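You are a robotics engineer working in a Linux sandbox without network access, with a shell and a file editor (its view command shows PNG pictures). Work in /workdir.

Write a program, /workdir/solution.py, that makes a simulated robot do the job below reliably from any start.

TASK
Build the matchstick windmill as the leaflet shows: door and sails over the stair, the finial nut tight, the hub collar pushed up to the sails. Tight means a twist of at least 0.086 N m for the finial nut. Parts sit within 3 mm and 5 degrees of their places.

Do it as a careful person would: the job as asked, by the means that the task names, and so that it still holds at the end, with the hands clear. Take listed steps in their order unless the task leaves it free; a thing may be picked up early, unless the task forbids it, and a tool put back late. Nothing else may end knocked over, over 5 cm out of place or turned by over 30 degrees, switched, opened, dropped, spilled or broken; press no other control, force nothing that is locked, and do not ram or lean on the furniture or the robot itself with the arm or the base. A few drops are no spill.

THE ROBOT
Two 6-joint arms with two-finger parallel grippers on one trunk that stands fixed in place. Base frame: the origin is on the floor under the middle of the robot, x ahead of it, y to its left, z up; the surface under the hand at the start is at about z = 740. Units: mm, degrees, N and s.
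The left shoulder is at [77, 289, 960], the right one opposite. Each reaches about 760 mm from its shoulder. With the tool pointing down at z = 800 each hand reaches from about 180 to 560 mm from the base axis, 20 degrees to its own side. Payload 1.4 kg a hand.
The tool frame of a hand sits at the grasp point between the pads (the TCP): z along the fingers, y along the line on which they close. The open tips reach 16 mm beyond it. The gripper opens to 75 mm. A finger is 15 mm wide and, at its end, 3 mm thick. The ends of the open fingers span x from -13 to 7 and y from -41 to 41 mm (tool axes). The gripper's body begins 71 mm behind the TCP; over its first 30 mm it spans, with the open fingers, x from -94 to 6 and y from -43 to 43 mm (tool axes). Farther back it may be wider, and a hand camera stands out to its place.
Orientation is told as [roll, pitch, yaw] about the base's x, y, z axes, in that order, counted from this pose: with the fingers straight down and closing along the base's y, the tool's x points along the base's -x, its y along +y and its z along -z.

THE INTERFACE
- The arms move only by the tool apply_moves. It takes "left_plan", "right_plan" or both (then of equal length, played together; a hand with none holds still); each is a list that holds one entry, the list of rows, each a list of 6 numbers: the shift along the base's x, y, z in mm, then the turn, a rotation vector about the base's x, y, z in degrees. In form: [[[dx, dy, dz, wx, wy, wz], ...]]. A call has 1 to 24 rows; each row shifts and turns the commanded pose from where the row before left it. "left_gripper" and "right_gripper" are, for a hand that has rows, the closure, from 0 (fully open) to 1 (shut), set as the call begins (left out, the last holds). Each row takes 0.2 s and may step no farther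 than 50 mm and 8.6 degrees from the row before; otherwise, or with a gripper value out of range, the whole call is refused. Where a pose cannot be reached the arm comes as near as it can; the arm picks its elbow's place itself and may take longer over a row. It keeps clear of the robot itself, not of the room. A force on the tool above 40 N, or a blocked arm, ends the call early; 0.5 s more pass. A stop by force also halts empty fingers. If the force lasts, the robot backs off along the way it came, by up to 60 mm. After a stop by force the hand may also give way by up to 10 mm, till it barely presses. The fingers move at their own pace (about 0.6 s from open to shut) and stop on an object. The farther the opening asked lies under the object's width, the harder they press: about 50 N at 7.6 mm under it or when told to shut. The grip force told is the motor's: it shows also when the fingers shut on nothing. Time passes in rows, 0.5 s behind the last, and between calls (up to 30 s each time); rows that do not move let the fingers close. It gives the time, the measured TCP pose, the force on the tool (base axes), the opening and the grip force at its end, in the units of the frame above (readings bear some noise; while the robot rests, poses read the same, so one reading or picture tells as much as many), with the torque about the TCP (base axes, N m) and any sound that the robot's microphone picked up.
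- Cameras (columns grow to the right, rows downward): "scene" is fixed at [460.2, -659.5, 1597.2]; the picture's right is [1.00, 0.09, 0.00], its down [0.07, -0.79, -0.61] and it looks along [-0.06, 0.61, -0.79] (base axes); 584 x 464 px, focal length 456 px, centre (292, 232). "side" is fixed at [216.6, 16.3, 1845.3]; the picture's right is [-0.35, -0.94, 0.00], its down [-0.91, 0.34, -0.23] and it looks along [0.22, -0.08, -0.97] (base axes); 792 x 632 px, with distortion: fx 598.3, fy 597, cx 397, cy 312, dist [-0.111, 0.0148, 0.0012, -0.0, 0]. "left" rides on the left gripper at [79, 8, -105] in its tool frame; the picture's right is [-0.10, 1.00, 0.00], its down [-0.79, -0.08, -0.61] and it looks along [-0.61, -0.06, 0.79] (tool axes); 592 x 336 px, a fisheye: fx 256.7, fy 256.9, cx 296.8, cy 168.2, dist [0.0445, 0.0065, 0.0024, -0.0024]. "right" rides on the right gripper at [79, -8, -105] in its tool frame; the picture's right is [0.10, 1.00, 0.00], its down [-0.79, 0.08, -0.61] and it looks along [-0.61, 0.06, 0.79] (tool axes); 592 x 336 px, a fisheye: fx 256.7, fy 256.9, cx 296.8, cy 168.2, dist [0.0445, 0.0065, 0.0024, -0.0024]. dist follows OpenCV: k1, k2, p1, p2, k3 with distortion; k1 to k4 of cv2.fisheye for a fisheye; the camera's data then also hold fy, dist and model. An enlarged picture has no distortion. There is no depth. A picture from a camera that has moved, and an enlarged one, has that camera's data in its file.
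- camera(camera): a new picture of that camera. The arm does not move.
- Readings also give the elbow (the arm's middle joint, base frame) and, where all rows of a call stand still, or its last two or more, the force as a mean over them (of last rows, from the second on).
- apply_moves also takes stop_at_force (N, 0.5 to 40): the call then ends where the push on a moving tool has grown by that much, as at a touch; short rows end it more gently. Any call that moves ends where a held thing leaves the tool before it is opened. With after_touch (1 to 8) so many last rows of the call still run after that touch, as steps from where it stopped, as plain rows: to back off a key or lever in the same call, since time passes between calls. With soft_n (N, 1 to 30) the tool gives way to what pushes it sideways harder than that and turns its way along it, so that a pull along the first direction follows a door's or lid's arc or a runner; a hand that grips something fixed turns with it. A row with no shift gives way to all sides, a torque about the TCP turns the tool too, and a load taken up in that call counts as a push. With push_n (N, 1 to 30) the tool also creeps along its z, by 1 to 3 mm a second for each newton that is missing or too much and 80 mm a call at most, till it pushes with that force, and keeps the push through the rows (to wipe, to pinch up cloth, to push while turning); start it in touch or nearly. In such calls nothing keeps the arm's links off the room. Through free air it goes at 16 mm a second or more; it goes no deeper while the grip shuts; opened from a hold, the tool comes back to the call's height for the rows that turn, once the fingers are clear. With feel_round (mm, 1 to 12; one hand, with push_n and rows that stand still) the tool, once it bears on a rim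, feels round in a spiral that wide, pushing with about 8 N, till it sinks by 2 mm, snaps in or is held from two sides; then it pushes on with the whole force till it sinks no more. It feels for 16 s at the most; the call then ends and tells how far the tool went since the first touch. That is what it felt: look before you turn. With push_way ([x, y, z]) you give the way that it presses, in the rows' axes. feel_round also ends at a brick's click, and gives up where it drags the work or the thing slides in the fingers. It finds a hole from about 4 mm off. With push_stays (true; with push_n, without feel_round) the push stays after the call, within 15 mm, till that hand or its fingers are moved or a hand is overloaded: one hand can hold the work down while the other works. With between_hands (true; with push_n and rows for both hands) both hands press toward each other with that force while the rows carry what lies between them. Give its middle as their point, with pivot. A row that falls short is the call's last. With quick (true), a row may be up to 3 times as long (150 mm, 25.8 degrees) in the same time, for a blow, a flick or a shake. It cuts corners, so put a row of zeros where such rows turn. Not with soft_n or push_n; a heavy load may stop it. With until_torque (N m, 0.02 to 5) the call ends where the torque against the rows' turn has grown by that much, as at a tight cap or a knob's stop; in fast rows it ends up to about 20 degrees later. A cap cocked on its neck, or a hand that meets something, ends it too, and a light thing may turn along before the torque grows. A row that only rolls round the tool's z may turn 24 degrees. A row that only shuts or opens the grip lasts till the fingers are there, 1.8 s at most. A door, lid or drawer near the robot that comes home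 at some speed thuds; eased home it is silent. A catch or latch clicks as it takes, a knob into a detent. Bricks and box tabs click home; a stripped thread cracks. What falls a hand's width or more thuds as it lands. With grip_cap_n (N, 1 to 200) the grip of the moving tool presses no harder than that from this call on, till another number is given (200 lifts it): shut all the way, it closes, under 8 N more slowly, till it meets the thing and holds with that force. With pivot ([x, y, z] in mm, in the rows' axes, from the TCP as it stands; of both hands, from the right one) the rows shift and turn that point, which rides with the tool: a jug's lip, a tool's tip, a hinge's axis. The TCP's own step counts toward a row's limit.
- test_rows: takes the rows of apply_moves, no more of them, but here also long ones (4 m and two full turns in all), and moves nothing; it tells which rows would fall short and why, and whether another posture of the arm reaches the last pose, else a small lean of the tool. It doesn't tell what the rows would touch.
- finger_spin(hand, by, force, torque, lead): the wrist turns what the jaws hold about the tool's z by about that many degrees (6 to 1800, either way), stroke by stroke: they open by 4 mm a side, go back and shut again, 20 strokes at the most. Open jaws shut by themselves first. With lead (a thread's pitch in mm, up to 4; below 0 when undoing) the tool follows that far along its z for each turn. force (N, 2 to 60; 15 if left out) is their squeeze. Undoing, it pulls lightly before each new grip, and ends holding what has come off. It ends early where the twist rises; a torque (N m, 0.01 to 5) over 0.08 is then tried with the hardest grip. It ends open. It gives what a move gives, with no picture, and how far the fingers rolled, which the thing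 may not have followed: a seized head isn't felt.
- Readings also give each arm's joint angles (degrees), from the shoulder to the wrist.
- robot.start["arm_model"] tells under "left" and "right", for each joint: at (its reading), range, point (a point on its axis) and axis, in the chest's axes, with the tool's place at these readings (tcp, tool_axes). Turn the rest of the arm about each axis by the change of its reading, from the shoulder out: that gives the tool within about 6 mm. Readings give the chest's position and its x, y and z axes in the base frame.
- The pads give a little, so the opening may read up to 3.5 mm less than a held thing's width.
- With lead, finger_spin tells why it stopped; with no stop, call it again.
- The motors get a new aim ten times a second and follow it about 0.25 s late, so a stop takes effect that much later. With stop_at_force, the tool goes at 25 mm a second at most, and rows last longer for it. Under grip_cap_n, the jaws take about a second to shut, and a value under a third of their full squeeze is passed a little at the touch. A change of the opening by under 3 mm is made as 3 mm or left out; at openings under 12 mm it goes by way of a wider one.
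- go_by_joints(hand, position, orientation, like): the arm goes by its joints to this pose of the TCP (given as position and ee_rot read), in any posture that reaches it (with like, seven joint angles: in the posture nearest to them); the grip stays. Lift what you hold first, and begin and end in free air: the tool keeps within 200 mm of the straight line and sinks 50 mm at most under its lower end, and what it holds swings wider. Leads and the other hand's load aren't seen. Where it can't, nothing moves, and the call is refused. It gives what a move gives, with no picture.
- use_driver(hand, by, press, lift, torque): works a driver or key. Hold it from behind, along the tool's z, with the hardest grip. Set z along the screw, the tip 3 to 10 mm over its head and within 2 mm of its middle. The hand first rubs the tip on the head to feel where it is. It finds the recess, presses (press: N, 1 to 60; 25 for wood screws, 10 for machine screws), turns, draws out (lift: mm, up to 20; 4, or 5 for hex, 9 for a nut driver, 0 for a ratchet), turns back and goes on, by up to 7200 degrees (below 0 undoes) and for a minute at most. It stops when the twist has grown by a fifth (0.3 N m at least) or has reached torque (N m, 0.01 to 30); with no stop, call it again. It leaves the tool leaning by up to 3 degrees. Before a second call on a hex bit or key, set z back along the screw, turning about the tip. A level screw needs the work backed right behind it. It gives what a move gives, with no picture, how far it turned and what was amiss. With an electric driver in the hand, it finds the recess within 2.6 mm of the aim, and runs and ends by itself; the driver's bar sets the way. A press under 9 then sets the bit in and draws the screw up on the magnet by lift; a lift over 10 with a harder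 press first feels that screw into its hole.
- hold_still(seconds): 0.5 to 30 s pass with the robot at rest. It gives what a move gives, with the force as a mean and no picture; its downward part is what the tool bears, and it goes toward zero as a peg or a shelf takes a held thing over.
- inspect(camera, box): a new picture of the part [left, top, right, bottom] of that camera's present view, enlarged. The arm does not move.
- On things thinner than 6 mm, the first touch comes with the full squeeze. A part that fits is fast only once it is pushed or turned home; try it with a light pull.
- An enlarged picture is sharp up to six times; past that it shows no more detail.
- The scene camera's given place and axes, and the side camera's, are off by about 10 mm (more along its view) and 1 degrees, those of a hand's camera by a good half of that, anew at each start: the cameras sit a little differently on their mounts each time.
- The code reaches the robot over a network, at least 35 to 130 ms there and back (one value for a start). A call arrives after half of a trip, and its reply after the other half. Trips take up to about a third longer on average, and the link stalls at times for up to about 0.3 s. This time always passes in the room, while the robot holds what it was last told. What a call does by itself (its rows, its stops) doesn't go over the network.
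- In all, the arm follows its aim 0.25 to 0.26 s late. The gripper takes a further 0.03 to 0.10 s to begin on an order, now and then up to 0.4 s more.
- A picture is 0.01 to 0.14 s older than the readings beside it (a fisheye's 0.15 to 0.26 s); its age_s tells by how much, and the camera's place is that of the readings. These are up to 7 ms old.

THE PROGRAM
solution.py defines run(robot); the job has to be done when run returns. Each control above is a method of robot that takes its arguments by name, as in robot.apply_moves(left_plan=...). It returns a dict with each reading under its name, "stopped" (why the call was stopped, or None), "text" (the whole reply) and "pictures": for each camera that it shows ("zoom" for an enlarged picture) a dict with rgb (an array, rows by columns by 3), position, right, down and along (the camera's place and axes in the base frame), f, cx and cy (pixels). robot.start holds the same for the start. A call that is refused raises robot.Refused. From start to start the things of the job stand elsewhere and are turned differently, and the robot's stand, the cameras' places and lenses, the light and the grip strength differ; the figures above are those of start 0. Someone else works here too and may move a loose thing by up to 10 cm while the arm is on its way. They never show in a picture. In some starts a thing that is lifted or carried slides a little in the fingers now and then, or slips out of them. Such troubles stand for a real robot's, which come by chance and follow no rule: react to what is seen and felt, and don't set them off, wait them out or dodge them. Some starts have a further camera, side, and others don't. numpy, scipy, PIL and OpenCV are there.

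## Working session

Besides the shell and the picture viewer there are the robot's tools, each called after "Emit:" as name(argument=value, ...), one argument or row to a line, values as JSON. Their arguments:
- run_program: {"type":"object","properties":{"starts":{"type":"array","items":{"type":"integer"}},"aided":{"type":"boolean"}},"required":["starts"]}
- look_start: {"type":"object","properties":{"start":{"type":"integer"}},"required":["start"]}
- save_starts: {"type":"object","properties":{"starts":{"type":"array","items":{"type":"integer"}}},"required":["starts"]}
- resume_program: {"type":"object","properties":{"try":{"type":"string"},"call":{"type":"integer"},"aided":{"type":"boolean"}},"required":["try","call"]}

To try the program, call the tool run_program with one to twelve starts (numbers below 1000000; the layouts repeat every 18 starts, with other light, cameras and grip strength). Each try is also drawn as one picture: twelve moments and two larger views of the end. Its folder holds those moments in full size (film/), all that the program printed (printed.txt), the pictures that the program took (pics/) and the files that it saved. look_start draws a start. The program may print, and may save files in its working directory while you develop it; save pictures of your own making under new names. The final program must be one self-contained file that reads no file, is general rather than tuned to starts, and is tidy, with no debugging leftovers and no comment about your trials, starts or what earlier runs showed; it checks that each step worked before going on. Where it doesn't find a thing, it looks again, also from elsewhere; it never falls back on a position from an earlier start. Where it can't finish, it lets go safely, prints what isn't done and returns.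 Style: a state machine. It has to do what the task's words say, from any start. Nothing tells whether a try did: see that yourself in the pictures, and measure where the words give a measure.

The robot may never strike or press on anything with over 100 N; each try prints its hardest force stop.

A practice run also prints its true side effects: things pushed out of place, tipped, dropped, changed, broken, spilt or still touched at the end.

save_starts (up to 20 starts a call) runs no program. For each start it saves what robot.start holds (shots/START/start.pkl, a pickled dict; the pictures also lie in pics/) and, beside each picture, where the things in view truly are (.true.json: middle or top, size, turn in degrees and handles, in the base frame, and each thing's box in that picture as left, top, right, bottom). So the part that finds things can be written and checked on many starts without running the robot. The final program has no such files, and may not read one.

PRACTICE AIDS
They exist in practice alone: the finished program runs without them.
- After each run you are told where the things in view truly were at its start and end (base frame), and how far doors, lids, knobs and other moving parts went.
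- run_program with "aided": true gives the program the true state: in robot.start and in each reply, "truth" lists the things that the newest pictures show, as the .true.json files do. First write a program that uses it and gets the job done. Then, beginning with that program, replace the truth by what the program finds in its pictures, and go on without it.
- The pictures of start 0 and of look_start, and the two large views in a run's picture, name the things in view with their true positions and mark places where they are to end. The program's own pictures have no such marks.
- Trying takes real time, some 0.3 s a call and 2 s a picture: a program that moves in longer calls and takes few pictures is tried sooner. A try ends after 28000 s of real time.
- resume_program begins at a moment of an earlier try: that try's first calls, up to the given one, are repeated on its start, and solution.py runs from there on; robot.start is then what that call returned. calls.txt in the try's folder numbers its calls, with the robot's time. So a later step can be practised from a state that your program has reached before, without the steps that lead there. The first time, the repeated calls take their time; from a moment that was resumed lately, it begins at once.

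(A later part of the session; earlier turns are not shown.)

Emit:
run_program(
  starts=[106,111,89,86,100,96,97,85,90,99],
)

```text
start 106: the program ran to its end; ended at 1324 s after 656 calls; force stops 0; side effects: none; picture: runs/061_start106/film.png
truly, at the start (base frame, mm): door tier middle [293.0, 93.0, 772.0], turned -176.0 degrees; wide tier middle [524.0, 271.0, 772.0], turned 90.0 degrees; mill gallery middle [259.0, 451.0, 764.0], turned 8.0 degrees; medium tier middle [254.0, 234.0, 767.0], turned 151.0 degrees; narrow tier middle [542.0, 186.0, 772.0], turned -35.0 degrees; door stair middle [380.0, 521.0, 746.0], turned -104.0 degrees; mill head middle [469.0, -89.0, 781.0], turned 6.0 degrees; mill roof middle [566.0, -2.0, 763.0], turned 0.0 degrees; tail vane middle [493.0, -285.0, 778.0], turned -90.0 degrees; wind shaft middle [351.0, -60.0, 760.0], turned -90.0 degrees; sail arm middle [322.0, -363.0, 748.0], turned 10.0 degrees; sail arm middle [324.0, -195.0, 818.0], turned -130.0 degrees; hub collar middle [324.0, -290.0, 763.0], turned -90.0 degrees; finial nut middle [250.0, -102.0, 752.0], turned -149.0 degrees; mill ground middle [439.0, 80.0, 763.0], turned -90.0 degrees; windmill kit board middle [424.0, 80.0, 759.0], turned -90.0 degrees
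truly, at the end (base frame, mm): door tier middle [448.0, 80.0, 784.0], turned -90.0 degrees; wide tier middle [449.0, 80.0, 814.0], turned 90.0 degrees; mill gallery middle [449.0, 80.0, 838.0], turned -90.0 degrees; medium tier middle [449.0, 80.0, 862.0], turned 0.0 degrees; narrow tier middle [450.0, 80.0, 892.0], turned -90.0 degrees; door stair middle [401.0, 80.0, 770.0], turned -90.0 degrees; mill head middle [409.0, -274.0, 789.0], turned -27.0 degrees; mill roof middle [566.0, -2.0, 763.0], turned 0.0 degrees; tail vane middle [494.0, -285.0, 778.0], turned -91.0 degrees; wind shaft middle [351.0, -60.0, 760.0], turned -90.0 degrees; sail arm middle [323.0, -366.0, 743.0], turned 9.0 degrees; sail arm middle [324.0, -195.0, 818.0], turned 147.0 degrees; hub collar middle [324.0, -290.0, 763.0], turned -90.0 degrees; finial nut middle [250.0, -102.0, 752.0], turned -149.0 degrees; rubbing cork middle [269.0, -482.0, 771.0], turned -90.0 degrees; burnisher middle [339.0, -482.0, 779.0], turned -90.0 degrees
setback: something keeps the fingers from the head
setback: the fingers have not closed on the head as they should
setback: the head is not where it was
setback: the fingers have not closed on the head as they should
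setback: the right arm finds no free way
setback: the right arm finds no free way
setback: the fingers have not closed on the head as they should
setback: something keeps the fingers from the head
setback: something keeps the fingers from the head
setback: the fingers have not closed on the head as they should
setback: the head and its seat are not seen well
setback: the head and its seat are not seen well
setback: the fingers have not closed on the head as they should
not done: the head is not on; the roof is not on; the finial nut is not on; the tail vane is not on; the wind shaft is not on; the red sail is not on; the blue sail is not on; the hub collar is not on; the finial nut is not tight
calls 656 1444s

start 111: the program ran to its end; ended at 1786 s after 904 calls; force stops 0; side effects: none; picture: runs/061_start111/film.png
truly, at the start (base frame, mm): door tier middle [480.0, 299.0, 772.0], turned 127.0 degrees; wide tier middle [256.0, 157.0, 772.0], turned 103.0 degrees; mill gallery middle [472.0, 484.0, 766.0], turned 152.0 degrees; medium tier middle [203.0, 431.0, 767.0], turned 104.0 degrees; narrow tier middle [278.0, 563.0, 772.0], turned -3.0 degrees; door stair middle [377.0, 392.0, 758.0], turned -152.0 degrees; mill head middle [343.0, -298.0, 760.0], turned -98.0 degrees; mill roof middle [452.0, -254.0, 759.0], turned 63.0 degrees; tail vane middle [443.0, -185.0, 778.0], turned -90.0 degrees; wind shaft middle [300.0, 40.0, 760.0], turned -90.0 degrees; sail arm middle [565.0, -173.0, 743.0], turned -101.0 degrees; sail arm middle [274.0, -95.0, 818.0], turned -165.0 degrees; hub collar middle [274.0, -190.0, 763.0], turned -90.0 degrees; finial nut middle [520.0, 175.0, 761.0], turned 123.0 degrees; mill ground middle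 [389.0, 180.0, 763.0], turned -90.0 degrees; windmill kit board middle [374.0, 180.0, 759.0], turned -90.0 degrees
truly, at the end (base frame, mm): door tier middle [399.0, 180.0, 784.0], turned -88.0 degrees; wide tier middle [399.0, 180.0, 814.0], turned 92.0 degrees; mill gallery middle [400.0, 180.0, 838.0], turned -180.0 degrees; medium tier middle [400.0, 180.0, 862.0], turned -90.0 degrees; narrow tier middle [400.0, 180.0, 892.0], turned -90.0 degrees; door stair middle [351.0, 181.0, 770.0], turned -90.0 degrees; mill head middle [408.0, 180.0, 931.0], turned -90.0 degrees; mill roof middle [400.0, 180.0, 939.0], turned 179.0 degrees; tail vane middle [443.0, 180.0, 941.0], turned -90.0 degrees; wind shaft middle [357.0, 180.0, 916.0], turned -90.0 degrees; sail arm middle [351.0, 180.0, 915.0], turned 90.0 degrees; sail arm middle [344.0, 180.0, 915.0], turned 0.0 degrees; hub collar middle [334.0, 180.0, 914.0], turned 90.0 degrees; finial nut middle [401.0, 180.0, 962.0], turned 163.0 degrees; burnisher middle [289.0, -382.0, 779.0], turned -90.0 degrees; rubbing cork middle [219.0, -382.0, 771.0], turned -90.0 degrees
setback: the fingers have not closed on the finial nut as they should
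setback: the fingers have not closed on the red sail as they should
setback: the red sail is not where it was
the windmill is built
calls 904 2846s

start 89: the program ran to its end; ended at 1829 s after 977 calls; force stops 0; side effects: none; picture: runs/061_start89/film.png
truly, at the start (base frame, mm): door tier middle [329.0, -15.0, 772.0], turned 130.0 degrees; wide tier middle [479.0, 442.0, 772.0], turned -175.0 degrees; mill gallery middle [573.0, 173.0, 766.0], turned -76.0 degrees; medium tier middle [494.0, 306.0, 772.0], turned -15.0 degrees; narrow tier middle [392.0, 283.0, 772.0], turned 114.0 degrees; door stair middle [442.0, 167.0, 758.0], turned -170.0 degrees; mill head middle [514.0, -278.0, 781.0], turned -102.0 degrees; mill roof middle [515.0, -140.0, 763.0], turned 64.0 degrees; tail vane middle [543.0, -335.0, 778.0], turned -90.0 degrees; wind shaft middle [400.0, -110.0, 760.0], turned -90.0 degrees; sail arm middle [647.0, -223.0, 743.0], turned 95.0 degrees; sail arm middle [374.0, -245.0, 818.0], turned 79.0 degrees; hub collar middle [374.0, -340.0, 763.0], turned -90.0 degrees; finial nut middle [473.0, -342.0, 761.0], turned -85.0 degrees; windmill kit board middle [474.0, 30.0, 759.0], turned -90.0 degrees; rubbing cork middle [319.0, -532.0, 771.0], turned -90.0 degrees
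truly, at the end (base frame, mm): door tier middle [499.0, 30.0, 784.0], turned -88.0 degrees; wide tier middle [499.0, 30.0, 814.0], turned -179.0 degrees; mill gallery middle [500.0, 31.0, 838.0], turned -89.0 degrees; medium tier middle [500.0, 31.0, 862.0], turned 0.0 degrees; narrow tier middle [500.0, 31.0, 892.0], turned -1.0 degrees; door stair middle [451.0, 30.0, 770.0], turned -90.0 degrees; mill head middle [508.0, 31.0, 931.0], turned -91.0 degrees; mill roof middle [500.0, 31.0, 939.0], turned 90.0 degrees; tail vane middle [542.0, 30.0, 941.0], turned -91.0 degrees; wind shaft middle [456.0, 32.0, 916.0], turned -90.0 degrees; sail arm middle [450.0, 31.0, 915.0], turned -90.0 degrees; sail arm middle [443.0, 31.0, 915.0], turned 0.0 degrees; hub collar middle [434.0, 31.0, 914.0], turned 90.0 degrees; finial nut middle [500.0, 31.0, 962.0], turned -150.0 degrees; rubbing cork middle [319.0, -532.0, 771.0], turned -90.0 degrees; burnisher middle [389.0, -532.0, 779.0], turned -90.0 degrees
setback: the right arm was stopped: stopped in row 7 (right hand): the held thing left the tool; the commanded pose is now the measured one
the windmill is built
calls 977 3110s

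start 86: the program ran to its end; ended at 2047 s after 1090 calls; force stops 1, the hardest at 40 N; side effects: none; picture: runs/061_start86/film.png
truly, at the start (base frame, mm): door tier middle [487.0, 297.0, 772.0], turned 38.0 degrees; wide tier middle [315.0, 620.0, 768.0], turned 30.0 degrees; mill gallery middle [435.0, 492.0, 766.0], turned 45.0 degrees; medium tier middle [254.0, 295.0, 772.0], turned 148.0 degrees; narrow tier middle [322.0, 449.0, 772.0], turned 103.0 degrees; door stair middle [334.0, 283.0, 758.0], turned 55.0 degrees; mill head middle [391.0, -124.0, 781.0], turned 171.0 degrees; mill roof middle [533.0, -105.0, 760.0], turned 150.0 degrees; tail vane middle [443.0, -185.0, 778.0], turned -90.0 degrees; wind shaft middle [300.0, 40.0, 760.0], turned -90.0 degrees; sail arm middle [217.0, -138.0, 752.0], turned -87.0 degrees; sail arm middle [274.0, -95.0, 818.0], turned -176.0 degrees; hub collar middle [274.0, -190.0, 763.0], turned -90.0 degrees; finial nut middle [495.0, 185.0, 761.0], turned 15.0 degrees; mill ground middle [389.0, 180.0, 763.0], turned -90.0 degrees; windmill kit board middle [374.0, 180.0, 759.0], turned -90.0 degrees
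truly, at the end (base frame, mm): door tier middle [399.0, 180.0, 784.0], turned -88.0 degrees; wide tier middle [399.0, 180.0, 814.0], turned -89.0 degrees; mill gallery middle [399.0, 180.0, 838.0], turned 0.0 degrees; medium tier middle [400.0, 180.0, 862.0], turned 90.0 degrees; narrow tier middle [400.0, 180.0, 892.0], turned 89.0 degrees; door stair middle [351.0, 180.0, 770.0], turned -91.0 degrees; mill head middle [408.0, 180.0, 931.0], turned -90.0 degrees; mill roof middle [400.0, 180.0, 939.0], turned 180.0 degrees; tail vane middle [442.0, 180.0, 941.0], turned -90.0 degrees; wind shaft middle [357.0, 181.0, 916.0], turned -91.0 degrees; sail arm middle [351.0, 181.0, 915.0], turned -91.0 degrees; sail arm middle [344.0, 181.0, 915.0], turned -1.0 degrees; hub collar middle [334.0, 181.0, 914.0], turned 89.0 degrees; finial nut middle [400.0, 181.0, 962.0], turned -138.0 degrees; rubbing cork middle [219.0, -382.0, 771.0], turned -90.0 degrees; burnisher middle [289.0, -382.0, 779.0], turned -90.0 degrees
setback: the left arm was stopped: stopped in row 6 (left hand): the held thing left the tool; the commanded pose is now the measured one
setback: the right arm fell short
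the windmill is built
calls 1090 3418s

start 100: the program ran to its end; ended at 2080 s after 1073 calls; force stops 0; side effects: none; picture: runs/061_start100/film.png
truly, at the start (base frame, mm): door tier middle [453.0, 319.0, 772.0], turned -107.0 degrees; wide tier middle [573.0, 540.0, 772.0], turned -151.0 degrees; mill gallery middle [604.0, 445.0, 766.0], turned -90.0 degrees; medium tier middle [353.0, 209.0, 767.0], turned 79.0 degrees; narrow tier middle [518.0, 429.0, 772.0], turned -63.0 degrees; door stair middle [363.0, 483.0, 754.0], turned 100.0 degrees; mill head middle [684.0, -163.0, 779.0], turned 111.0 degrees; mill roof middle [486.0, -251.0, 760.0], turned 162.0 degrees; tail vane middle [593.0, -185.0, 778.0], turned -90.0 degrees; wind shaft middle [450.0, 40.0, 760.0], turned -90.0 degrees; sail arm middle [609.0, -43.0, 764.0], turned 108.0 degrees; sail arm middle [424.0, -95.0, 818.0], turned -167.0 degrees; hub collar middle [424.0, -190.0, 763.0], turned -90.0 degrees; finial nut middle [399.0, 115.0, 761.0], turned -33.0 degrees; rubbing cork middle [369.0, -382.0, 771.0], turned -90.0 degrees; wax tin middle [369.0, -462.0, 760.0], turned -90.0 degrees
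truly, at the end (base frame, mm): door tier middle [549.0, 180.0, 784.0], turned -88.0 degrees; wide tier middle [550.0, 180.0, 814.0], turned -178.0 degrees; mill gallery middle [550.0, 180.0, 838.0], turned -90.0 degrees; medium tier middle [550.0, 180.0, 862.0], turned 180.0 degrees; narrow tier middle [550.0, 180.0, 892.0], turned -90.0 degrees; door stair middle [501.0, 180.0, 770.0], turned -91.0 degrees; mill head middle [558.0, 179.0, 931.0], turned -91.0 degrees; mill roof middle [550.0, 179.0, 939.0], turned -180.0 degrees; tail vane middle [592.0, 179.0, 941.0], turned -91.0 degrees; wind shaft middle [506.0, 180.0, 916.0], turned -91.0 degrees; sail arm middle [500.0, 180.0, 915.0], turned 88.0 degrees; sail arm middle [493.0, 180.0, 915.0], turned -1.0 degrees; hub collar middle [484.0, 180.0, 914.0], turned -92.0 degrees; finial nut middle [550.0, 179.0, 962.0], turned -135.0 degrees; rubbing cork middle [369.0, -382.0, 771.0], turned -90.0 degrees; wax tin middle [369.0, -462.0, 760.0], turned -90.0 degrees
setback: the tail vane and its seat are not seen well
the windmill is built
calls 1073 3609s

start 96: the program ran to its end; ended at 1847 s after 923 calls; force stops 0; side effects: none; picture: runs/061_start96/film.png
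truly, at the start (base frame, mm): door tier middle [292.0, 323.0, 772.0], turned -134.0 degrees; wide tier middle [515.0, 478.0, 772.0], turned 164.0 degrees; mill gallery middle [458.0, 606.0, 765.0], turned 0.0 degrees; medium tier middle [295.0, 101.0, 772.0], turned 59.0 degrees; narrow tier middle [447.0, 315.0, 772.0], turned -12.0 degrees; door stair middle [257.0, 228.0, 752.0], turned -154.0 degrees; mill head middle [467.0, 17.0, 781.0], turned 175.0 degrees; mill roof middle [589.0, -182.0, 759.0], turned -66.0 degrees; tail vane middle [493.0, -185.0, 778.0], turned -90.0 degrees; wind shaft middle [350.0, 40.0, 760.0], turned -90.0 degrees; sail arm middle [545.0, 31.0, 764.0], turned -98.0 degrees; sail arm middle [324.0, -95.0, 818.0], turned -3.0 degrees; hub collar middle [324.0, -190.0, 763.0], turned -90.0 degrees; finial nut middle [387.0, 9.0, 761.0], turned 14.0 degrees; rubbing cork middle [269.0, -382.0, 771.0], turned -90.0 degrees; burnisher middle [339.0, -382.0, 779.0], turned -90.0 degrees
truly, at the end (base frame, mm): door tier middle [449.0, 180.0, 784.0], turned -88.0 degrees; wide tier middle [449.0, 180.0, 814.0], turned 92.0 degrees; mill gallery middle [449.0, 179.0, 838.0], turned 2.0 degrees; medium tier middle [450.0, 179.0, 862.0], turned 2.0 degrees; narrow tier middle [450.0, 180.0, 892.0], turned 2.0 degrees; door stair middle [401.0, 181.0, 770.0], turned -90.0 degrees; mill head middle [458.0, 180.0, 931.0], turned -89.0 degrees; mill roof middle [451.0, 180.0, 939.0], turned 1.0 degrees; tail vane middle [492.0, 181.0, 941.0], turned -89.0 degrees; wind shaft middle [406.0, 179.0, 916.0], turned -90.0 degrees; sail arm middle [400.0, 179.0, 915.0], turned -90.0 degrees; sail arm middle [393.0, 179.0, 915.0], turned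 1.0 degrees; hub collar middle [384.0, 179.0, 914.0], turned 90.0 degrees; finial nut middle [450.0, 180.0, 962.0], turned -162.0 degrees; rubbing cork middle [269.0, -382.0, 771.0], turned -90.0 degrees; burnisher middle [339.0, -382.0, 779.0], turned -90.0 degrees
setback: the medium tier and its seat are not seen well
setback: the blue sail is not where it was
the windmill is built
calls 923 3214s

start 97: the program ran to its end; ended at 2222 s after 1095 calls; force stops 0; side effects: none; picture: runs/061_start97/film.png
truly, at the start (base frame, mm): door tier middle [442.0, 420.0, 772.0], turned 38.0 degrees; wide tier middle [298.0, 616.0, 768.0], turned 177.0 degrees; mill gallery middle [336.0, 428.0, 766.0], turned 167.0 degrees; medium tier middle [431.0, 578.0, 772.0], turned -33.0 degrees; narrow tier middle [304.0, 236.0, 772.0], turned 140.0 degrees; door stair middle [340.0, 334.0, 758.0], turned 177.0 degrees; mill head middle [349.0, -19.0, 781.0], turned -175.0 degrees; mill roof middle [502.0, -125.0, 763.0], turned -157.0 degrees; tail vane middle [493.0, -185.0, 778.0], turned -90.0 degrees; wind shaft middle [350.0, 40.0, 760.0], turned -90.0 degrees; sail arm middle [499.0, 33.0, 764.0], turned 156.0 degrees; sail arm middle [324.0, -95.0, 818.0], turned -12.0 degrees; hub collar middle [324.0, -190.0, 763.0], turned -90.0 degrees; finial nut middle [255.0, -168.0, 748.0], turned 142.0 degrees; mill ground middle [439.0, 180.0, 763.0], turned -90.0 degrees; windmill kit board middle [424.0, 180.0, 759.0], turned -90.0 degrees
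truly, at the end (base frame, mm): door tier middle [450.0, 180.0, 784.0], turned -90.0 degrees; wide tier middle [450.0, 179.0, 814.0], turned -90.0 degrees; mill gallery middle [450.0, 179.0, 838.0], turned 90.0 degrees; medium tier middle [450.0, 179.0, 862.0], turned -90.0 degrees; narrow tier middle [450.0, 179.0, 892.0], turned 1.0 degrees; door stair middle [401.0, 180.0, 770.0], turned -90.0 degrees; mill head middle [458.0, 179.0, 931.0], turned -90.0 degrees; mill roof middle [450.0, 179.0, 939.0], turned -92.0 degrees; tail vane middle [492.0, 180.0, 941.0], turned -90.0 degrees; wind shaft middle [406.0, 180.0, 916.0], turned -92.0 degrees; sail arm middle [400.0, 180.0, 915.0], turned 88.0 degrees; sail arm middle [393.0, 180.0, 915.0], turned -1.0 degrees; hub collar middle [384.0, 180.0, 914.0], turned 88.0 degrees; finial nut middle [450.0, 179.0, 962.0], turned 146.0 degrees; rubbing cork middle [269.0, -382.0, 771.0], turned -90.0 degrees; burnisher middle [339.0, -382.0, 779.0], turned -90.0 degrees
setback: the medium tier is not where it was
setback: the finial nut does not get tight
the windmill is built
calls 1095 4030s

start 85: the program ran to its end; ended at 1725 s after 921 calls; force stops 0; side effects: none; picture: runs/061_start85/film.png
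truly, at the start (base frame, mm): door tier middle [535.0, 192.0, 772.0], turned 157.0 degrees; wide tier middle [307.0, 519.0, 768.0], turned -30.0 degrees; mill gallery middle [306.0, 371.0, 766.0], turned 160.0 degrees; medium tier middle [335.0, 217.0, 772.0], turned 25.0 degrees; narrow tier middle [440.0, 278.0, 772.0], turned 59.0 degrees; door stair middle [406.0, 360.0, 758.0], turned -32.0 degrees; mill head middle [276.0, 100.0, 781.0], turned -7.0 degrees; mill roof middle [529.0, -160.0, 763.0], turned 149.0 degrees; tail vane middle [493.0, -285.0, 778.0], turned -90.0 degrees; wind shaft middle [350.0, -60.0, 760.0], turned -90.0 degrees; sail arm middle [327.0, -93.0, 764.0], turned -176.0 degrees; sail arm middle [324.0, -195.0, 818.0], turned -15.0 degrees; hub collar middle [324.0, -290.0, 763.0], turned -90.0 degrees; finial nut middle [257.0, -54.0, 749.0], turned 120.0 degrees; mill ground middle [439.0, 80.0, 763.0], turned -90.0 degrees; windmill kit board middle [424.0, 80.0, 759.0], turned -90.0 degrees
truly, at the end (base frame, mm): door tier middle [449.0, 80.0, 784.0], turned -91.0 degrees; wide tier middle [449.0, 80.0, 814.0], turned 0.0 degrees; mill gallery middle [450.0, 80.0, 838.0], turned -90.0 degrees; medium tier middle [450.0, 81.0, 862.0], turned 0.0 degrees; narrow tier middle [450.0, 81.0, 892.0], turned 89.0 degrees; door stair middle [401.0, 80.0, 770.0], turned -90.0 degrees; mill head middle [458.0, 80.0, 931.0], turned -91.0 degrees; mill roof middle [451.0, 80.0, 939.0], turned 89.0 degrees; tail vane middle [493.0, 80.0, 941.0], turned -91.0 degrees; wind shaft middle [407.0, 81.0, 916.0], turned -91.0 degrees; sail arm middle [401.0, 81.0, 915.0], turned 89.0 degrees; sail arm middle [394.0, 81.0, 915.0], turned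 -1.0 degrees; hub collar middle [385.0, 81.0, 914.0], turned 89.0 degrees; finial nut middle [451.0, 80.0, 962.0], turned -137.0 degrees; rubbing cork middle [269.0, -482.0, 771.0], turned -90.0 degrees; burnisher middle [339.0, -482.0, 779.0], turned -90.0 degrees
the windmill is built
calls 921 3170s

start 90: the program ran to its end; ended at 4469 s after 1621 calls; force stops 0; side effects: mill sails red is still touched; picture: runs/061_start90/film.png
truly, at the start (base frame, mm): door tier middle [522.0, 294.0, 772.0], turned -36.0 degrees; wide tier middle [306.0, 31.0, 768.0], turned -115.0 degrees; mill gallery middle [343.0, 188.0, 766.0], turned 92.0 degrees; medium tier middle [562.0, 138.0, 772.0], turned -32.0 degrees; narrow tier middle [513.0, 434.0, 772.0], turned -128.0 degrees; door stair middle [599.0, 263.0, 758.0], turned -99.0 degrees; mill head middle [529.0, -172.0, 781.0], turned -40.0 degrees; mill roof middle [594.0, -401.0, 759.0], turned 0.0 degrees; tail vane middle [543.0, -335.0, 778.0], turned -90.0 degrees; wind shaft middle [400.0, -110.0, 760.0], turned -90.0 degrees; sail arm middle [493.0, -302.0, 764.0], turned -94.0 degrees; sail arm middle [374.0, -245.0, 818.0], turned 178.0 degrees; hub collar middle [374.0, -340.0, 763.0], turned -90.0 degrees; finial nut middle [557.0, -95.0, 761.0], turned -7.0 degrees; rubbing cork middle [319.0, -532.0, 771.0], turned -90.0 degrees; burnisher middle [389.0, -532.0, 779.0], turned -90.0 degrees
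truly, at the end (base frame, mm): door tier middle [499.0, 30.0, 784.0], turned -90.0 degrees; wide tier middle [499.0, 30.0, 814.0], turned -89.0 degrees; mill gallery middle [499.0, 30.0, 838.0], turned 92.0 degrees; medium tier middle [499.0, 29.0, 862.0], turned 2.0 degrees; narrow tier middle [499.0, 29.0, 892.0], turned -178.0 degrees; door stair middle [452.0, 30.0, 770.0], turned -90.0 degrees; mill head middle [507.0, 30.0, 931.0], turned -88.0 degrees; mill roof middle [500.0, 29.0, 939.0], turned 1.0 degrees; tail vane middle [542.0, 31.0, 941.0], turned -88.0 degrees; wind shaft middle [456.0, 28.0, 916.0], turned -89.0 degrees; sail arm middle [585.0, 295.0, 876.0], turned 180.0 degrees; sail arm middle [401.0, 300.0, 755.0], turned 90.0 degrees; hub collar middle [337.0, 20.0, 763.0], turned -27.0 degrees; finial nut middle [500.0, 29.0, 962.0], turned -143.0 degrees; rubbing cork middle [319.0, -532.0, 771.0], turned -90.0 degrees; mill ground middle [489.0, 30.0, 763.0], turned -90.0 degrees
setback: the hub collar and its seat are not seen well
setback: the hub collar is not seen in the hand
setback: the hub collar and its seat are not seen well
setback: the wind shaft is not where it was
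setback: the wind shaft is not where it was
setback: the wind shaft is not where it was
setback: the blue sail is not where it was
setback: the red sail is not where it was
setback: the wind shaft is not where it was
setback: the blue sail is not where it was
setback: the wind shaft is not where it was
setback: something keeps the fingers from the wind shaft
setback: the red sail is not to be found
setback: the red sail is not where it was
setback: the red sail is not where it was
setback: the red sail is not where it was
stopped at recover red sail
calls 1621 7023s

start 99: the program ran to its end; ended at 1747 s after 875 calls; force stops 0; side effects: none; picture: runs/061_start99/film.png
truly, at the start (base frame, mm): door tier middle [572.0, 264.0, 772.0], turned -95.0 degrees; wide tier middle [349.0, 492.0, 772.0], turned 97.0 degrees; mill gallery middle [572.0, 448.0, 766.0], turned -14.0 degrees; medium tier middle [442.0, 549.0, 772.0], turned -89.0 degrees; narrow tier middle [368.0, 343.0, 772.0], turned 170.0 degrees; door stair middle [494.0, 430.0, 758.0], turned 172.0 degrees; mill head middle [613.0, -209.0, 781.0], turned -179.0 degrees; mill roof middle [467.0, -81.0, 763.0], turned 69.0 degrees; tail vane middle [543.0, -235.0, 778.0], turned -90.0 degrees; wind shaft middle [400.0, -10.0, 760.0], turned -90.0 degrees; sail arm middle [398.0, 19.0, 764.0], turned 176.0 degrees; sail arm middle [374.0, -145.0, 818.0], turned -174.0 degrees; hub collar middle [374.0, -240.0, 763.0], turned -90.0 degrees; finial nut middle [595.0, 95.0, 761.0], turned -141.0 degrees; windmill kit board middle [474.0, 130.0, 759.0], turned -90.0 degrees; mill ground middle [489.0, 130.0, 763.0], turned -90.0 degrees
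truly, at the end (base frame, mm): door tier middle [499.0, 130.0, 784.0], turned -88.0 degrees; wide tier middle [499.0, 130.0, 814.0], turned 92.0 degrees; mill gallery middle [500.0, 131.0, 838.0], turned -88.0 degrees; medium tier middle [500.0, 130.0, 862.0], turned -90.0 degrees; narrow tier middle [500.0, 130.0, 892.0], turned 180.0 degrees; door stair middle [451.0, 131.0, 770.0], turned -90.0 degrees; mill head middle [508.0, 130.0, 931.0], turned -90.0 degrees; mill roof middle [500.0, 130.0, 939.0], turned 89.0 degrees; tail vane middle [542.0, 131.0, 941.0], turned -90.0 degrees; wind shaft middle [457.0, 130.0, 916.0], turned -90.0 degrees; sail arm middle [451.0, 130.0, 915.0], turned 90.0 degrees; sail arm middle [444.0, 130.0, 915.0], turned 0.0 degrees; hub collar middle [434.0, 130.0, 914.0], turned -90.0 degrees; finial nut middle [500.0, 130.0, 962.0], turned 179.0 degrees; rubbing cork middle [319.0, -432.0, 771.0], turned -90.0 degrees; burnisher middle [389.0, -432.0, 779.0], turned -90.0 degrees
the windmill is built
calls 875 3114s
```

```bash
cd /workdir; sed -n '/== locate hub collar/,$p' runs/061_start90/log.txt | cut -c1-210 | head -75
```

```text
793 == locate hub collar 2838s
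796  seen hub collar [ -99.7 -370.    10.9] up [0.0, 1.0, -0.0] s0.90 c1.1 lead 4.2 n3
796 == make_room hub collar 2846s
796 == plan hub collar 2848s
796  plan RL cost 20.8 w 22 open 38 38 lean 10 q [ 27.  27. 122.  27.  79. -60.]
796 == take hub collar 2850s
800  confirm [0.2 0.3 -0.0|0.0 -0.0 0.7] s0.90 c1.1 cam 0.68/52
802  missed [0.5 0.4 0.1|0.0 0.2 0.0]
803  closed 21.3 22
805  load [2.0 0.0 -1.3|-0.0 -0.5 0.2] s0.74 c0.1 n5 cam 0.70/80
805 == plan hub collar 2866s
805  plan RL cost 19.1 w 22 open None 38 lean 10 q [ 27.  27. 122.  27.  80. -60.]
805 == set_down hub collar 2867s
809  load [-0.0 0.4 -0.2|-1.5 0.0 0.1] s0.75 c0.9 n1 cam 0.79/55
814  confirm [-0.8 -0.3 -0.0|0.0 0.0 0.2] s0.82 c1.2 cam 0.82/41
814 == locate hub collar 2885s
819  seen hub collar [-129.9 -186.8   11. ] up [0.0, 1.0, -0.0] s0.81 c1.1 lead 3.2 n2
822  seen hub collar [-129.9 -187.4   11. ] up [-0.0, 1.0, -0.0] s0.84 c1.1 lead 3.0 n3
826  seen hub collar [-130.1 -186.5   11. ] up [-0.0, 1.0, 0.0] s0.84 c1.1 lead 5.7 n4
826 == make_room hub collar 2913s
826 == plan hub collar 2913s
826  plan L cost 5.1 w 22 open 38 38 lean 51 q [ 46.  13. 114.   9. 122.  33.]
826 == take hub collar 2913s
832  confirm [-0.2 -1.0 -0.0|-0.0 0.0 -0.4] s0.89 c0.6 cam 0.73/11
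834  missed [3.5 -1.7 1.6|0.2 0.4 -0.1]
835  closed 21.1 22
838  load [0.0 -0.8 0.4|0.5 0.1 -0.3] s0.88 c-0.6 n5 cam 0.64/7
838 == plan hub collar 2935s
838  plan L cost 1.8 w 22 open None 38 lean 52 q [ 47.  13. 114.   9. 122.  33.]
838 == present hub collar 2935s
845  joint own [-0.7 1.0 0.1|-0.1 -0.3 0.4] 0.89 par [-1.5 0.3 0.3|0.2 0.3 0.3] 0.89 hand [-0.7 1.0 -0.1|-0.0 0.0 0.0] 0.54 1.0 0.0 0.0 0.7 0.6 0.6
845  load [0.1 0.4 0.2|0.1 -0.3 1.0] s0.89 c1.1 n1 cam 0.00/0 0.88/333
845  joint own [0.1 0.8 -0.2|-0.1 -0.0 0.4] 0.85 par [-1.4 0.4 0.2|0.1 0.3 0.2] 0.84 hand [-0.9 1.2 -0.1|-0.0 0.1 -0.0] 0.49 1.0 0.0 0.0 0.7 0.6 0.6
845   rel [-9.2 1.6 -1.6|0.0 1.0 0.2]
845 == join hub collar 2955s
848  joint own [-0.4 -0.0 -0.3|-0.1 -0.0 0.2] 0.84 par [-0.1 0.3 0.1|0.0 0.1 -0.1] 0.90 hand [-0.7 0.0 -0.3|-0.1 0.0 -0.0] 0.55 1.0 0.0 0.0 0.7 0.6 0.6
848   rel [-5.7 1.9 -4.9|0.2 0.7 -0.1]
855  peck 6.8 [-0.9 -0.1 -0.2]
857  joint own [0.1 0.3 0.6|-0.1 -0.3 0.0] 0.80 par [6.7 0.5 1.1|-0.2 2.7 -1.6] 0.76 hand [0.2 0.4 0.6|-0.1 -0.1 0.1] 0.47 1.0 0.0 0.0 0.7 0.7 0.6
857   rel* [-0.7 5.8 -4.5|-0.7 -4.2 3.1]
857  entered -0.7 7.4
860  joint own [0.3 0.9 -0.2|-0.0 0.1 0.1] 0.84 par [-0.1 -0.1 0.2|-0.0 0.0 -0.1] 0.90 hand [0.4 0.8 -0.3|0.0 -0.0 0.1] 0.52 1.0 0.0 0.0 0.6 0.6 0.6
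860   rel [-2.2 1.0 1.1|-0.0 0.1 0.2]
864  peck 6.3 [-1.2  1.1 -0.8]
866  joint own [0.2 -0.3 0.5|0.4 -0.2 -0.0] 0.79 par [-0.8 0.4 0.0|-0.1 -0.1 -3.8] 0.89 hand [1.6 -0.4 -0.1|0.3 0.0 0.1] 0.53 1.0 0.0 0.0 0.6 0.5 0.2
866  joint own [0.1 -0.3 0.9|0.1 -0.3 0.1] 0.79 par [-1.0 0.3 -0.0|-0.2 0.4 -4.2] 0.73 hand [0.3 -0.4 0.5|0.1 0.1 0.1] 0.41 1.0 0.0 0.0 0.6 0.6 0.3
866 !! the hub collar and its seat are not seen well measure<enter<<genexpr><join<run
866 == recover hub collar 3049s
871 == plan hub collar 3171s
871  plan L cost 4.1 w 22 open None 38 lean 51 q [ 46.  13. 113.  11. 122.  34.]
871 == present hub collar 3171s
875  joint own [-0.7 0.4 0.3|0.1 0.0 0.0] 0.48 par [-0.9 -1.0 0.0|-0.0 -1.2 -1.4] 0.48 hand [-0.1 0.3 -0.3|0.1 0.1 0.0] 0.51 0.7 0.0 0.0 0.1 0.2 0.1
875  joint own [-0.4 -0.2 0.6|0.1 -0.1 -0.1] 0.47 par [-1.9 1.3 0.1|0.4 -0.9 0.2] 0.26 hand [0.1 -0.3 -0.0|0.1 0.1 -0.1] 0.52 0.8 0.0 0.0 0.2 0.2 0.1
875  load [-0.9 0.1 0.4|0.0 1.3 0.1] s0.57 c-0.4 n5 cam 0.00/0 0.69/118
875 !! the hub collar is not seen in the hand sight_load<measure<watch_joint<present<present
875 == recover hub collar 3214s
878 == plan hub collar 3301s
878  plan L cost 13.1 w 22 open None 38 lean 51 q [ 46.  13. 113.  11. 122.  34.]
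878 == present hub collar 3301s
882  joint own [1.3 0.3 -1.0|0.0 0.2 0.0] 0.47 par [-0.3 -0.5 -0.1|0.1 -0.5 -1.2] 0.31 hand [0.8 0.3 -0.9|0.0 -0.0 0.0] 0.47 0.8 0.6 0.5 0.1 0.2 0.1
882  joint own [1.4 0.4 -1.0|0.2 0.1 -0.0] 0.45 par [-0.9 -0.8 -0.1|0.2 -0.3 -1.9] 0.39 hand [0.8 0.5 -0.9|0.1 -0.0 0.0] 0.47 0.8 0.6 0.4 0.0 0.3 0.1
882  load [0.4 -0.1 -0.1|0.0 -0.4 -0.2] s0.73 c0.6 n1 cam 0.00/0 0.83/209
882  joint own [0.4 0.4 -0.1|0.1 0.3 -0.0] 0.49 par [0.1 0.2 -0.1|0.1 -0.5 -0.2] 0.25 hand [1.0 0.5 -0.9|0.1 -0.0 0.1] 0.47 0.8 0.7 0.2 0.2 0.3 0.1
882 !! the hub collar and its seat are not seen well measure<watch_joint<present<present<run
882 == recover hub collar 3350s
886   <apply_moves> heard: thud
889  load [-0.0 -1.6 -0.4|0.4 0.1 -0.2] s1.00 c-0.7 n5 cam 1.00/3
895  confirm [-0.1 -0.1 0.0|0.0 0.0 0.2] s0.13 c-1.0 cam 0.95/18
895  seen hub collar [-145.8  -62.6    7.7] up [0.71, 0.71, -0.02] s0.52 c0.6 lead 0.4 n1
895 == review hub collar 3537s
900  mill sta 0.4/2.3(0.8) doo 0.8/0.8(0.9) wid 1.0/0.7(0.9) gal 1.1/1.2(0.6) med 1.1/1.8(0.9) nar 0.9/3.1(1.0) hea 0.3/6.4(0.8) roo 0.4/7.3(0.8) fin 0.3/1.3(0.7) tai 3.3/8.4(0.6) win 3.0/2.4(0.1) red 3.7/1.9(0
900 == locate wind shaft 3554s
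905  joint own [-0.1 -0.1 -0.1|-0.3 -0.0 0.5] 0.05 par [0.1 0.1 -0.1|-0.3 0.1 0.3] 0.78 0.8 0.7 0.4
910  seen blue sail [-98.9  13.   37. ] up [0.81, -0.53, -0.25] s0.50 c0.4 lead 68.2 n2
910  seen wind shaft [-91.4  21.3  25.1] up [-0.44, 0.89, -0.08] s0.58 c1.6 lead 2.0 n1
```

```bash
cd /workdir; grep "seen head" runs/061_start106/log.txt | head -3 | cut -c1-200; sed -n '/== locate head/,$p' runs/061_start106/log.txt | grep -v "== make_room\|== plan\|== review\|== recover\| mill \|bymill" | cut -c1-170 | head -130
```

```text
55  seen head [  45.3 -169.4   28.5] up [-0.0, -0.01, 1.0] s0.88 c2.1 lead 52.8 n5
310  seen head [  84.8 -303.3   37.4] up [-1.0, 0.0, 0.0] s0.86 c2.0 lead 7.9 n1
313  seen head [  84.8 -303.3   37.5] up [-1.0, 0.0, 0.0] s0.88 c2.1 lead 25.6 n2
282 == locate head 563s
282  plan R cost 7.0 w 40 open 56 56 lean 40 q [ 53.  41.  63.  48. 119.  47.]
282 == take head 564s
286  confirm [0.0 0.3 0.0|0.0 0.1 0.1] s0.81 c2.0 cam 0.77/262
287  missed [0.9 0.9 1.1|-0.4 0.1 0.1]
288  closed 39.1 40
290  load [0.5 -2.6 2.5|-1.2 0.8 1.0] s0.25 c0.8 n5 cam 0.69/188
290  plan R cost 5.3 w 40 open None 56 lean 40 q [ 53.  41.  62.  48. 119.  47.]
290 == present head 579s
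297  joint own [1.4 0.2 -0.2|-0.2 -0.4 -0.1] 0.42 par [-0.2 -0.5 0.0|-0.6 -0.2 -0.6] 0.83 hand [0.3 0.1 -0.2|-0.0 0.1 0.0] 0.04 
297  joint own [1.3 0.1 -0.2|-0.2 -0.4 -0.1] 0.42 par [-0.4 -0.6 0.0|-0.7 -0.1 -0.7] 0.82 hand [0.2 -0.0 -0.2|-0.0 0.1 0.0] 0.03 
297  load [3.4 0.6 -0.2|0.3 -0.3 0.2] s0.55 c1.6 n5 cam 0.89/91 0.33/72
297  joint own [0.6 0.4 -0.0|0.1 -0.2 -0.1] 0.49 par [0.1 -0.2 -0.1|-0.5 -0.2 -0.5] 0.84 hand [0.1 0.2 0.1|-0.0 0.1 0.0] 0.03 
297   rel [2.1 2.0 13.8|0.9 0.0 1.3]
297  plan R cost 5.7 w 40 open None 56 lean 40 q [ 53.  41.  61.  50. 120.  48.]
297 == present head 600s
302  joint own [0.7 -0.2 0.8|0.2 -0.1 -0.1] 0.47 par [0.2 0.1 -0.1|-0.1 -0.1 -0.1] 0.85 hand [0.3 -0.2 0.7|0.0 0.0 -0.0] 0.03 
302  joint own [0.8 -0.1 0.7|0.2 -0.1 -0.1] 0.46 par [0.4 0.2 -0.2|-0.1 -0.2 -0.1] 0.84 hand [0.3 -0.2 0.6|0.0 0.0 -0.0] 0.03 
302  load [-0.1 0.2 26.3|-179.5 -1.7 -1.0] s0.53 c1.6 n5 cam 0.93/85 0.42/88
302  joint own [0.3 0.0 -0.1|0.2 0.0 -0.0] 0.48 par [0.2 0.0 -0.0|-0.1 -0.1 -0.1] 0.85 hand [0.2 -0.3 0.7|0.0 0.1 -0.1] 0.02 
302   rel [-0.2 -0.4 40.4|-179.4 -0.4 -1.3]
302  plan RR cost 24.2 w 40 open None 56 lean 51 q [-11.  60.  73.  60.  40.  74.]
302 == set_down head 618s
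305  load [-0.0 -0.6 2.0|0.7 -0.1 -0.1] s0.32 c1.0 n5 cam 0.83/307
310  confirm [-1.4 -1.5 -0.0|0.0 0.0 1.3] s0.20 c0.6 cam 0.88/266
310  seen head [  84.8 -303.3   37.4] up [-1.0, 0.0, 0.0] s0.86 c2.0 lead 7.9 n1
310 == locate head 638s
313  seen head [  84.8 -303.3   37.5] up [-1.0, 0.0, 0.0] s0.88 c2.1 lead 25.6 n2
313  plan R cost 3.5 w 40 open 56 56 lean 60 q [ 58.  33.  89.  15. 137.  41.]
313 == take head 648s
318  confirm [-0.0 0.1 -0.0|0.0 0.0 0.1] s0.82 c1.9 cam 0.82/176
319  missed [-18.1 -1.6 11.2|0.5 -3.7 -0.6]
320 !! something keeps the fingers from the head grip<take<take<run
328 == locate head 678s
328  plan R cost 8.5 w 40 open 56 56 lean 80 q [ 62.  35. 108. -33. 150.  21.]
328 == take head 678s
332  confirm [1.2 0.1 0.0|-0.0 -0.0 2.6] s0.10 c-0.2 cam 0.71/138
332  seen head [  82.9 -336.4   20.3] up [-0.6, 0.0, -0.8] s0.99 c2.0 lead 20.4 n1
332 == locate head 687s
335  seen head [  82.9 -336.5   20.3] up [-0.6, 0.0, -0.8] s0.75 c1.9 lead 60.9 n2
335  plan RL cost 17.3 w 40 open 56 56 lean 50 q [61. 50. 86. -8. 90.  3.]
335 == take head 696s
339  confirm [-0.0 -0.0 -0.0|0.1 -0.0 0.1] s0.98 c1.9 cam 0.79/110
342  missed [-0.5 -0.7 1.6|0.2 -0.2 0.0]
343  closed 10.8 40
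343 !! the fingers have not closed on the head as they should close_on<grip<take<take<run
352 == locate head 735s
352  plan RR cost 20.4 w 40 open 56 56 lean 30 q [ 27.  39. 101.  54. 115. -58.]
352 == take head 738s
356  confirm [0.5 -1.1 -0.0|0.0 -0.0 1.2] s0.37 c0.4 cam 0.77/364
356 !! the head is not where it was confirm<take<take<run
363 == locate head 761s
368  joint own [-0.3 -0.1 -0.1|0.7 -0.6 -0.0] 0.06 par [-0.3 -0.0 -0.1|0.1 0.2 -0.1] 1.00 
392  seen head [  77.8 -337.6   20.3] up [-0.6, 0.0, -0.8] s0.70 c2.0 lead 34.0 n1
396  seen head [  77.9 -337.6   20.1] up [-0.6, 0.0, -0.8] s0.78 c2.0 lead 11.9 n2
396  plan RR cost 23.5 w 40 open 56 56 lean 10 q [ -7.  27. 110.  43.  79.  85.]
396 == take head 834s
402  confirm [-0.0 0.7 0.0|-0.0 -0.0 0.2] s0.53 c1.7 cam 0.75/162
404  missed [-0.7 1.0 1.1|0.0 -0.3 0.1]
405  closed 32.5 40
405 !! the fingers have not closed on the head as they should close_on<grip<take<take<run
408 !! the right arm finds no free way way_to_rest<route<travel<park<face_mill
410 !! the right arm finds no free way way_to_rest<route<travel<park<face_mill
418 == locate head 883s
423  joint own [0.5 0.1 0.4|-0.7 -0.2 0.3] 0.06 par [-0.1 0.0 -0.2|0.0 -0.1 -0.2] 0.97 
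449  seen head [  68.6 -321.6   20.2] up [-0.6, 0.0, -0.8] s0.77 c2.1 lead 37.2 n1
453  seen head [  68.7 -321.6   20.2] up [-0.6, 0.0, -0.8] s0.78 c2.0 lead 79.9 n2
453  plan RL cost 20.1 w 40 open 56 56 lean 50 q [61. 50. 86. -8. 90.  3.]
453 == take head 952s
458  confirm [0.0 -0.1 0.0|0.1 0.0 0.2] s0.97 c2.0 cam 0.81/139
460  missed [-0.2 -0.9 3.4|0.3 -0.0 -0.1]
461  closed 10.5 40
461 !! the fingers have not closed on the head as they should close_on<grip<take<take<run
470 == locate head 990s
470  plan RR cost 24.0 w 40 open 56 56 lean 40 q [ 31.  46.  95.  62. 122. -51.]
470 == take head 992s
474  confirm [-1.5 -1.6 -0.0|-0.0 0.0 0.3] s0.72 c1.1 cam 0.82/283
475  missed [0.8 1.3 1.7|-0.6 -0.0 -0.0]
476  closed 39.7 40
478  load [-0.1 0.3 5.4|5.1 1.1 0.1] s0.33 c0.7 n5 cam 0.68/360
478  plan RR cost 23.2 w 40 open None 56 lean 40 q [ 31.  46.  94.  62. 122. -51.]
478 == set_down head 1010s
480  load [0.1 2.6 2.0|1.6 0.2 0.1] s0.27 c0.8 n5 cam 0.76/178
485  confirm [-0.4 2.9 -0.0|-0.0 -0.0 0.0] s0.45 c0.8 cam 0.76/153
485  seen head [ -29.8 -338.4   37.5] up [-1.0, 0.0, 0.0] s0.82 c1.3 lead 0.5 n1
485 == locate head 1029s
487  seen head [ -29.8 -338.2   37.4] up [-1.0, 0.0, -0.0] s0.79 c1.7 lead 14.1 n2
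487  plan R cost 7.8 w 40 open 56 56 lean 81 q [ 62.  35. 109. -35. 149.  20.]
487 == take head 1035s
491  confirm [-0.2 -0.3 -0.1|0.0 0.0 -0.2] s0.92 c1.8 cam 0.72/133
492  missed [-20.0 0.9 16.4|-0.1 -4.8 -0.2]
493 !! something keeps the fingers from the head grip<take<take<run
501 == locate head 1060s
501  plan R cost 8.6 w 40 open 56 56 lean 60 q [ 58.  32.  89.  14. 136.  41.]
501 == take head 1060s
507  confirm [-0.0 -0.1 0.0|-0.0 -0.0 0.4] s0.11 c-1.0 cam 0.61/136
507  seen head [ -28.6 -370.7   19.4] up [-0.6, 0.0, -0.8] s0.99 c2.0 lead 6.6 n1
507 == locate head 1069s
510  seen head [ -29.1 -370.9   20.1] up [-0.6, 0.0, -0.8] s0.88 c1.9 lead 77.2 n2
510  plan RR cost 21.2 w 40 open 56 56 lean 30 q [ -8.  25. 114.  45.  59. -98.]
510 == take head 1079s
514  confirm [-0.3 -0.3 -0.0|-0.0 0.0 0.1] s0.98 c1.9 cam 0.73/106
517  missed [-2.3 3.6 5.7|-0.7 -0.5 -0.7]
518 !! something keeps the fingers from the head grip<take<take<run
526 == locate head 1113s
531  joint own [0.3 -0.4 0.2|-0.6 1.0 0.3] 0.09 par [-0.0 0.1 -0.1|0.2 0.1 0.3] 0.97 
563  seen head [ -28.7 -368.5   20.3] up [-0.6, 0.0, -0.8] s0.75 c2.2 lead 23.2 n1
565  seen head [ -28.6 -368.4   20.2] up [-0.59, -0.0, -0.8] s0.76 c1.4 lead 70.3 n2
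565  plan RL cost 22.7 w 40 open 56 56 lean 50 q [61. 50. 86. -8. 90.  3.]
565 == take head 1196s
569  confirm [-0.1 -0.1 0.0|0.0 -0.0 0.1] s0.95 c2.1 cam 0.77/101
571  missed [-0.9 3.4 1.6|-0.7 -0.2 0.0]
572  closed 10.8 40
572 !! the fingers have not closed on the head as they should close_on<grip<take<take<run
581 == locate head 1235s
581  plan RR cost 23.3 w 40 open 56 56 lean 30 q [ 27.  39. 101.  54. 115. -58.]
581 == take head 1239s
585  confirm [-0.4 -2.2 -0.0|0.0 0.0 0.3] s0.28 c0.5 cam 0.71/371
586  missed [1.0 0.1 -0.9|-0.3 0.0 0.0]
587  closed 39.7 40
589  load [-0.0 1.4 2.8|1.6 0.1 0.4] s0.31 c1.0 n5 cam 0.80/381
589  plan RR cost 22.9 w 40 open None 56 lean 30 q [ 27.  39. 101.  54. 115. -58.]
589 == set_down head 1261s
591  load [-0.0 1.6 15.0|9.1 0.0 0.3] s0.23 c0.9 n5 cam 0.82/191
596  confirm [-0.3 2.8 0.0|-0.0 -0.0 0.1] s0.27 c0.7 cam 0.76/178
596  seen head [ -33.4 -338.9   37.5] up [-1.0, -0.0, -0.0] s0.83 c1.7 lead 3.5 n1
596 == locate head 1280s
600  seen head [ -33.5 -339.    37.5] up [-1.0, -0.0, 0.0] s0.65 c1.9 lead 14.3 n2
600  plan R cost 8.7 w 40 open 56 56 lean 60 q [ 58.  33.  89.  15. 136.  41.]
600 == take head 1291s
```

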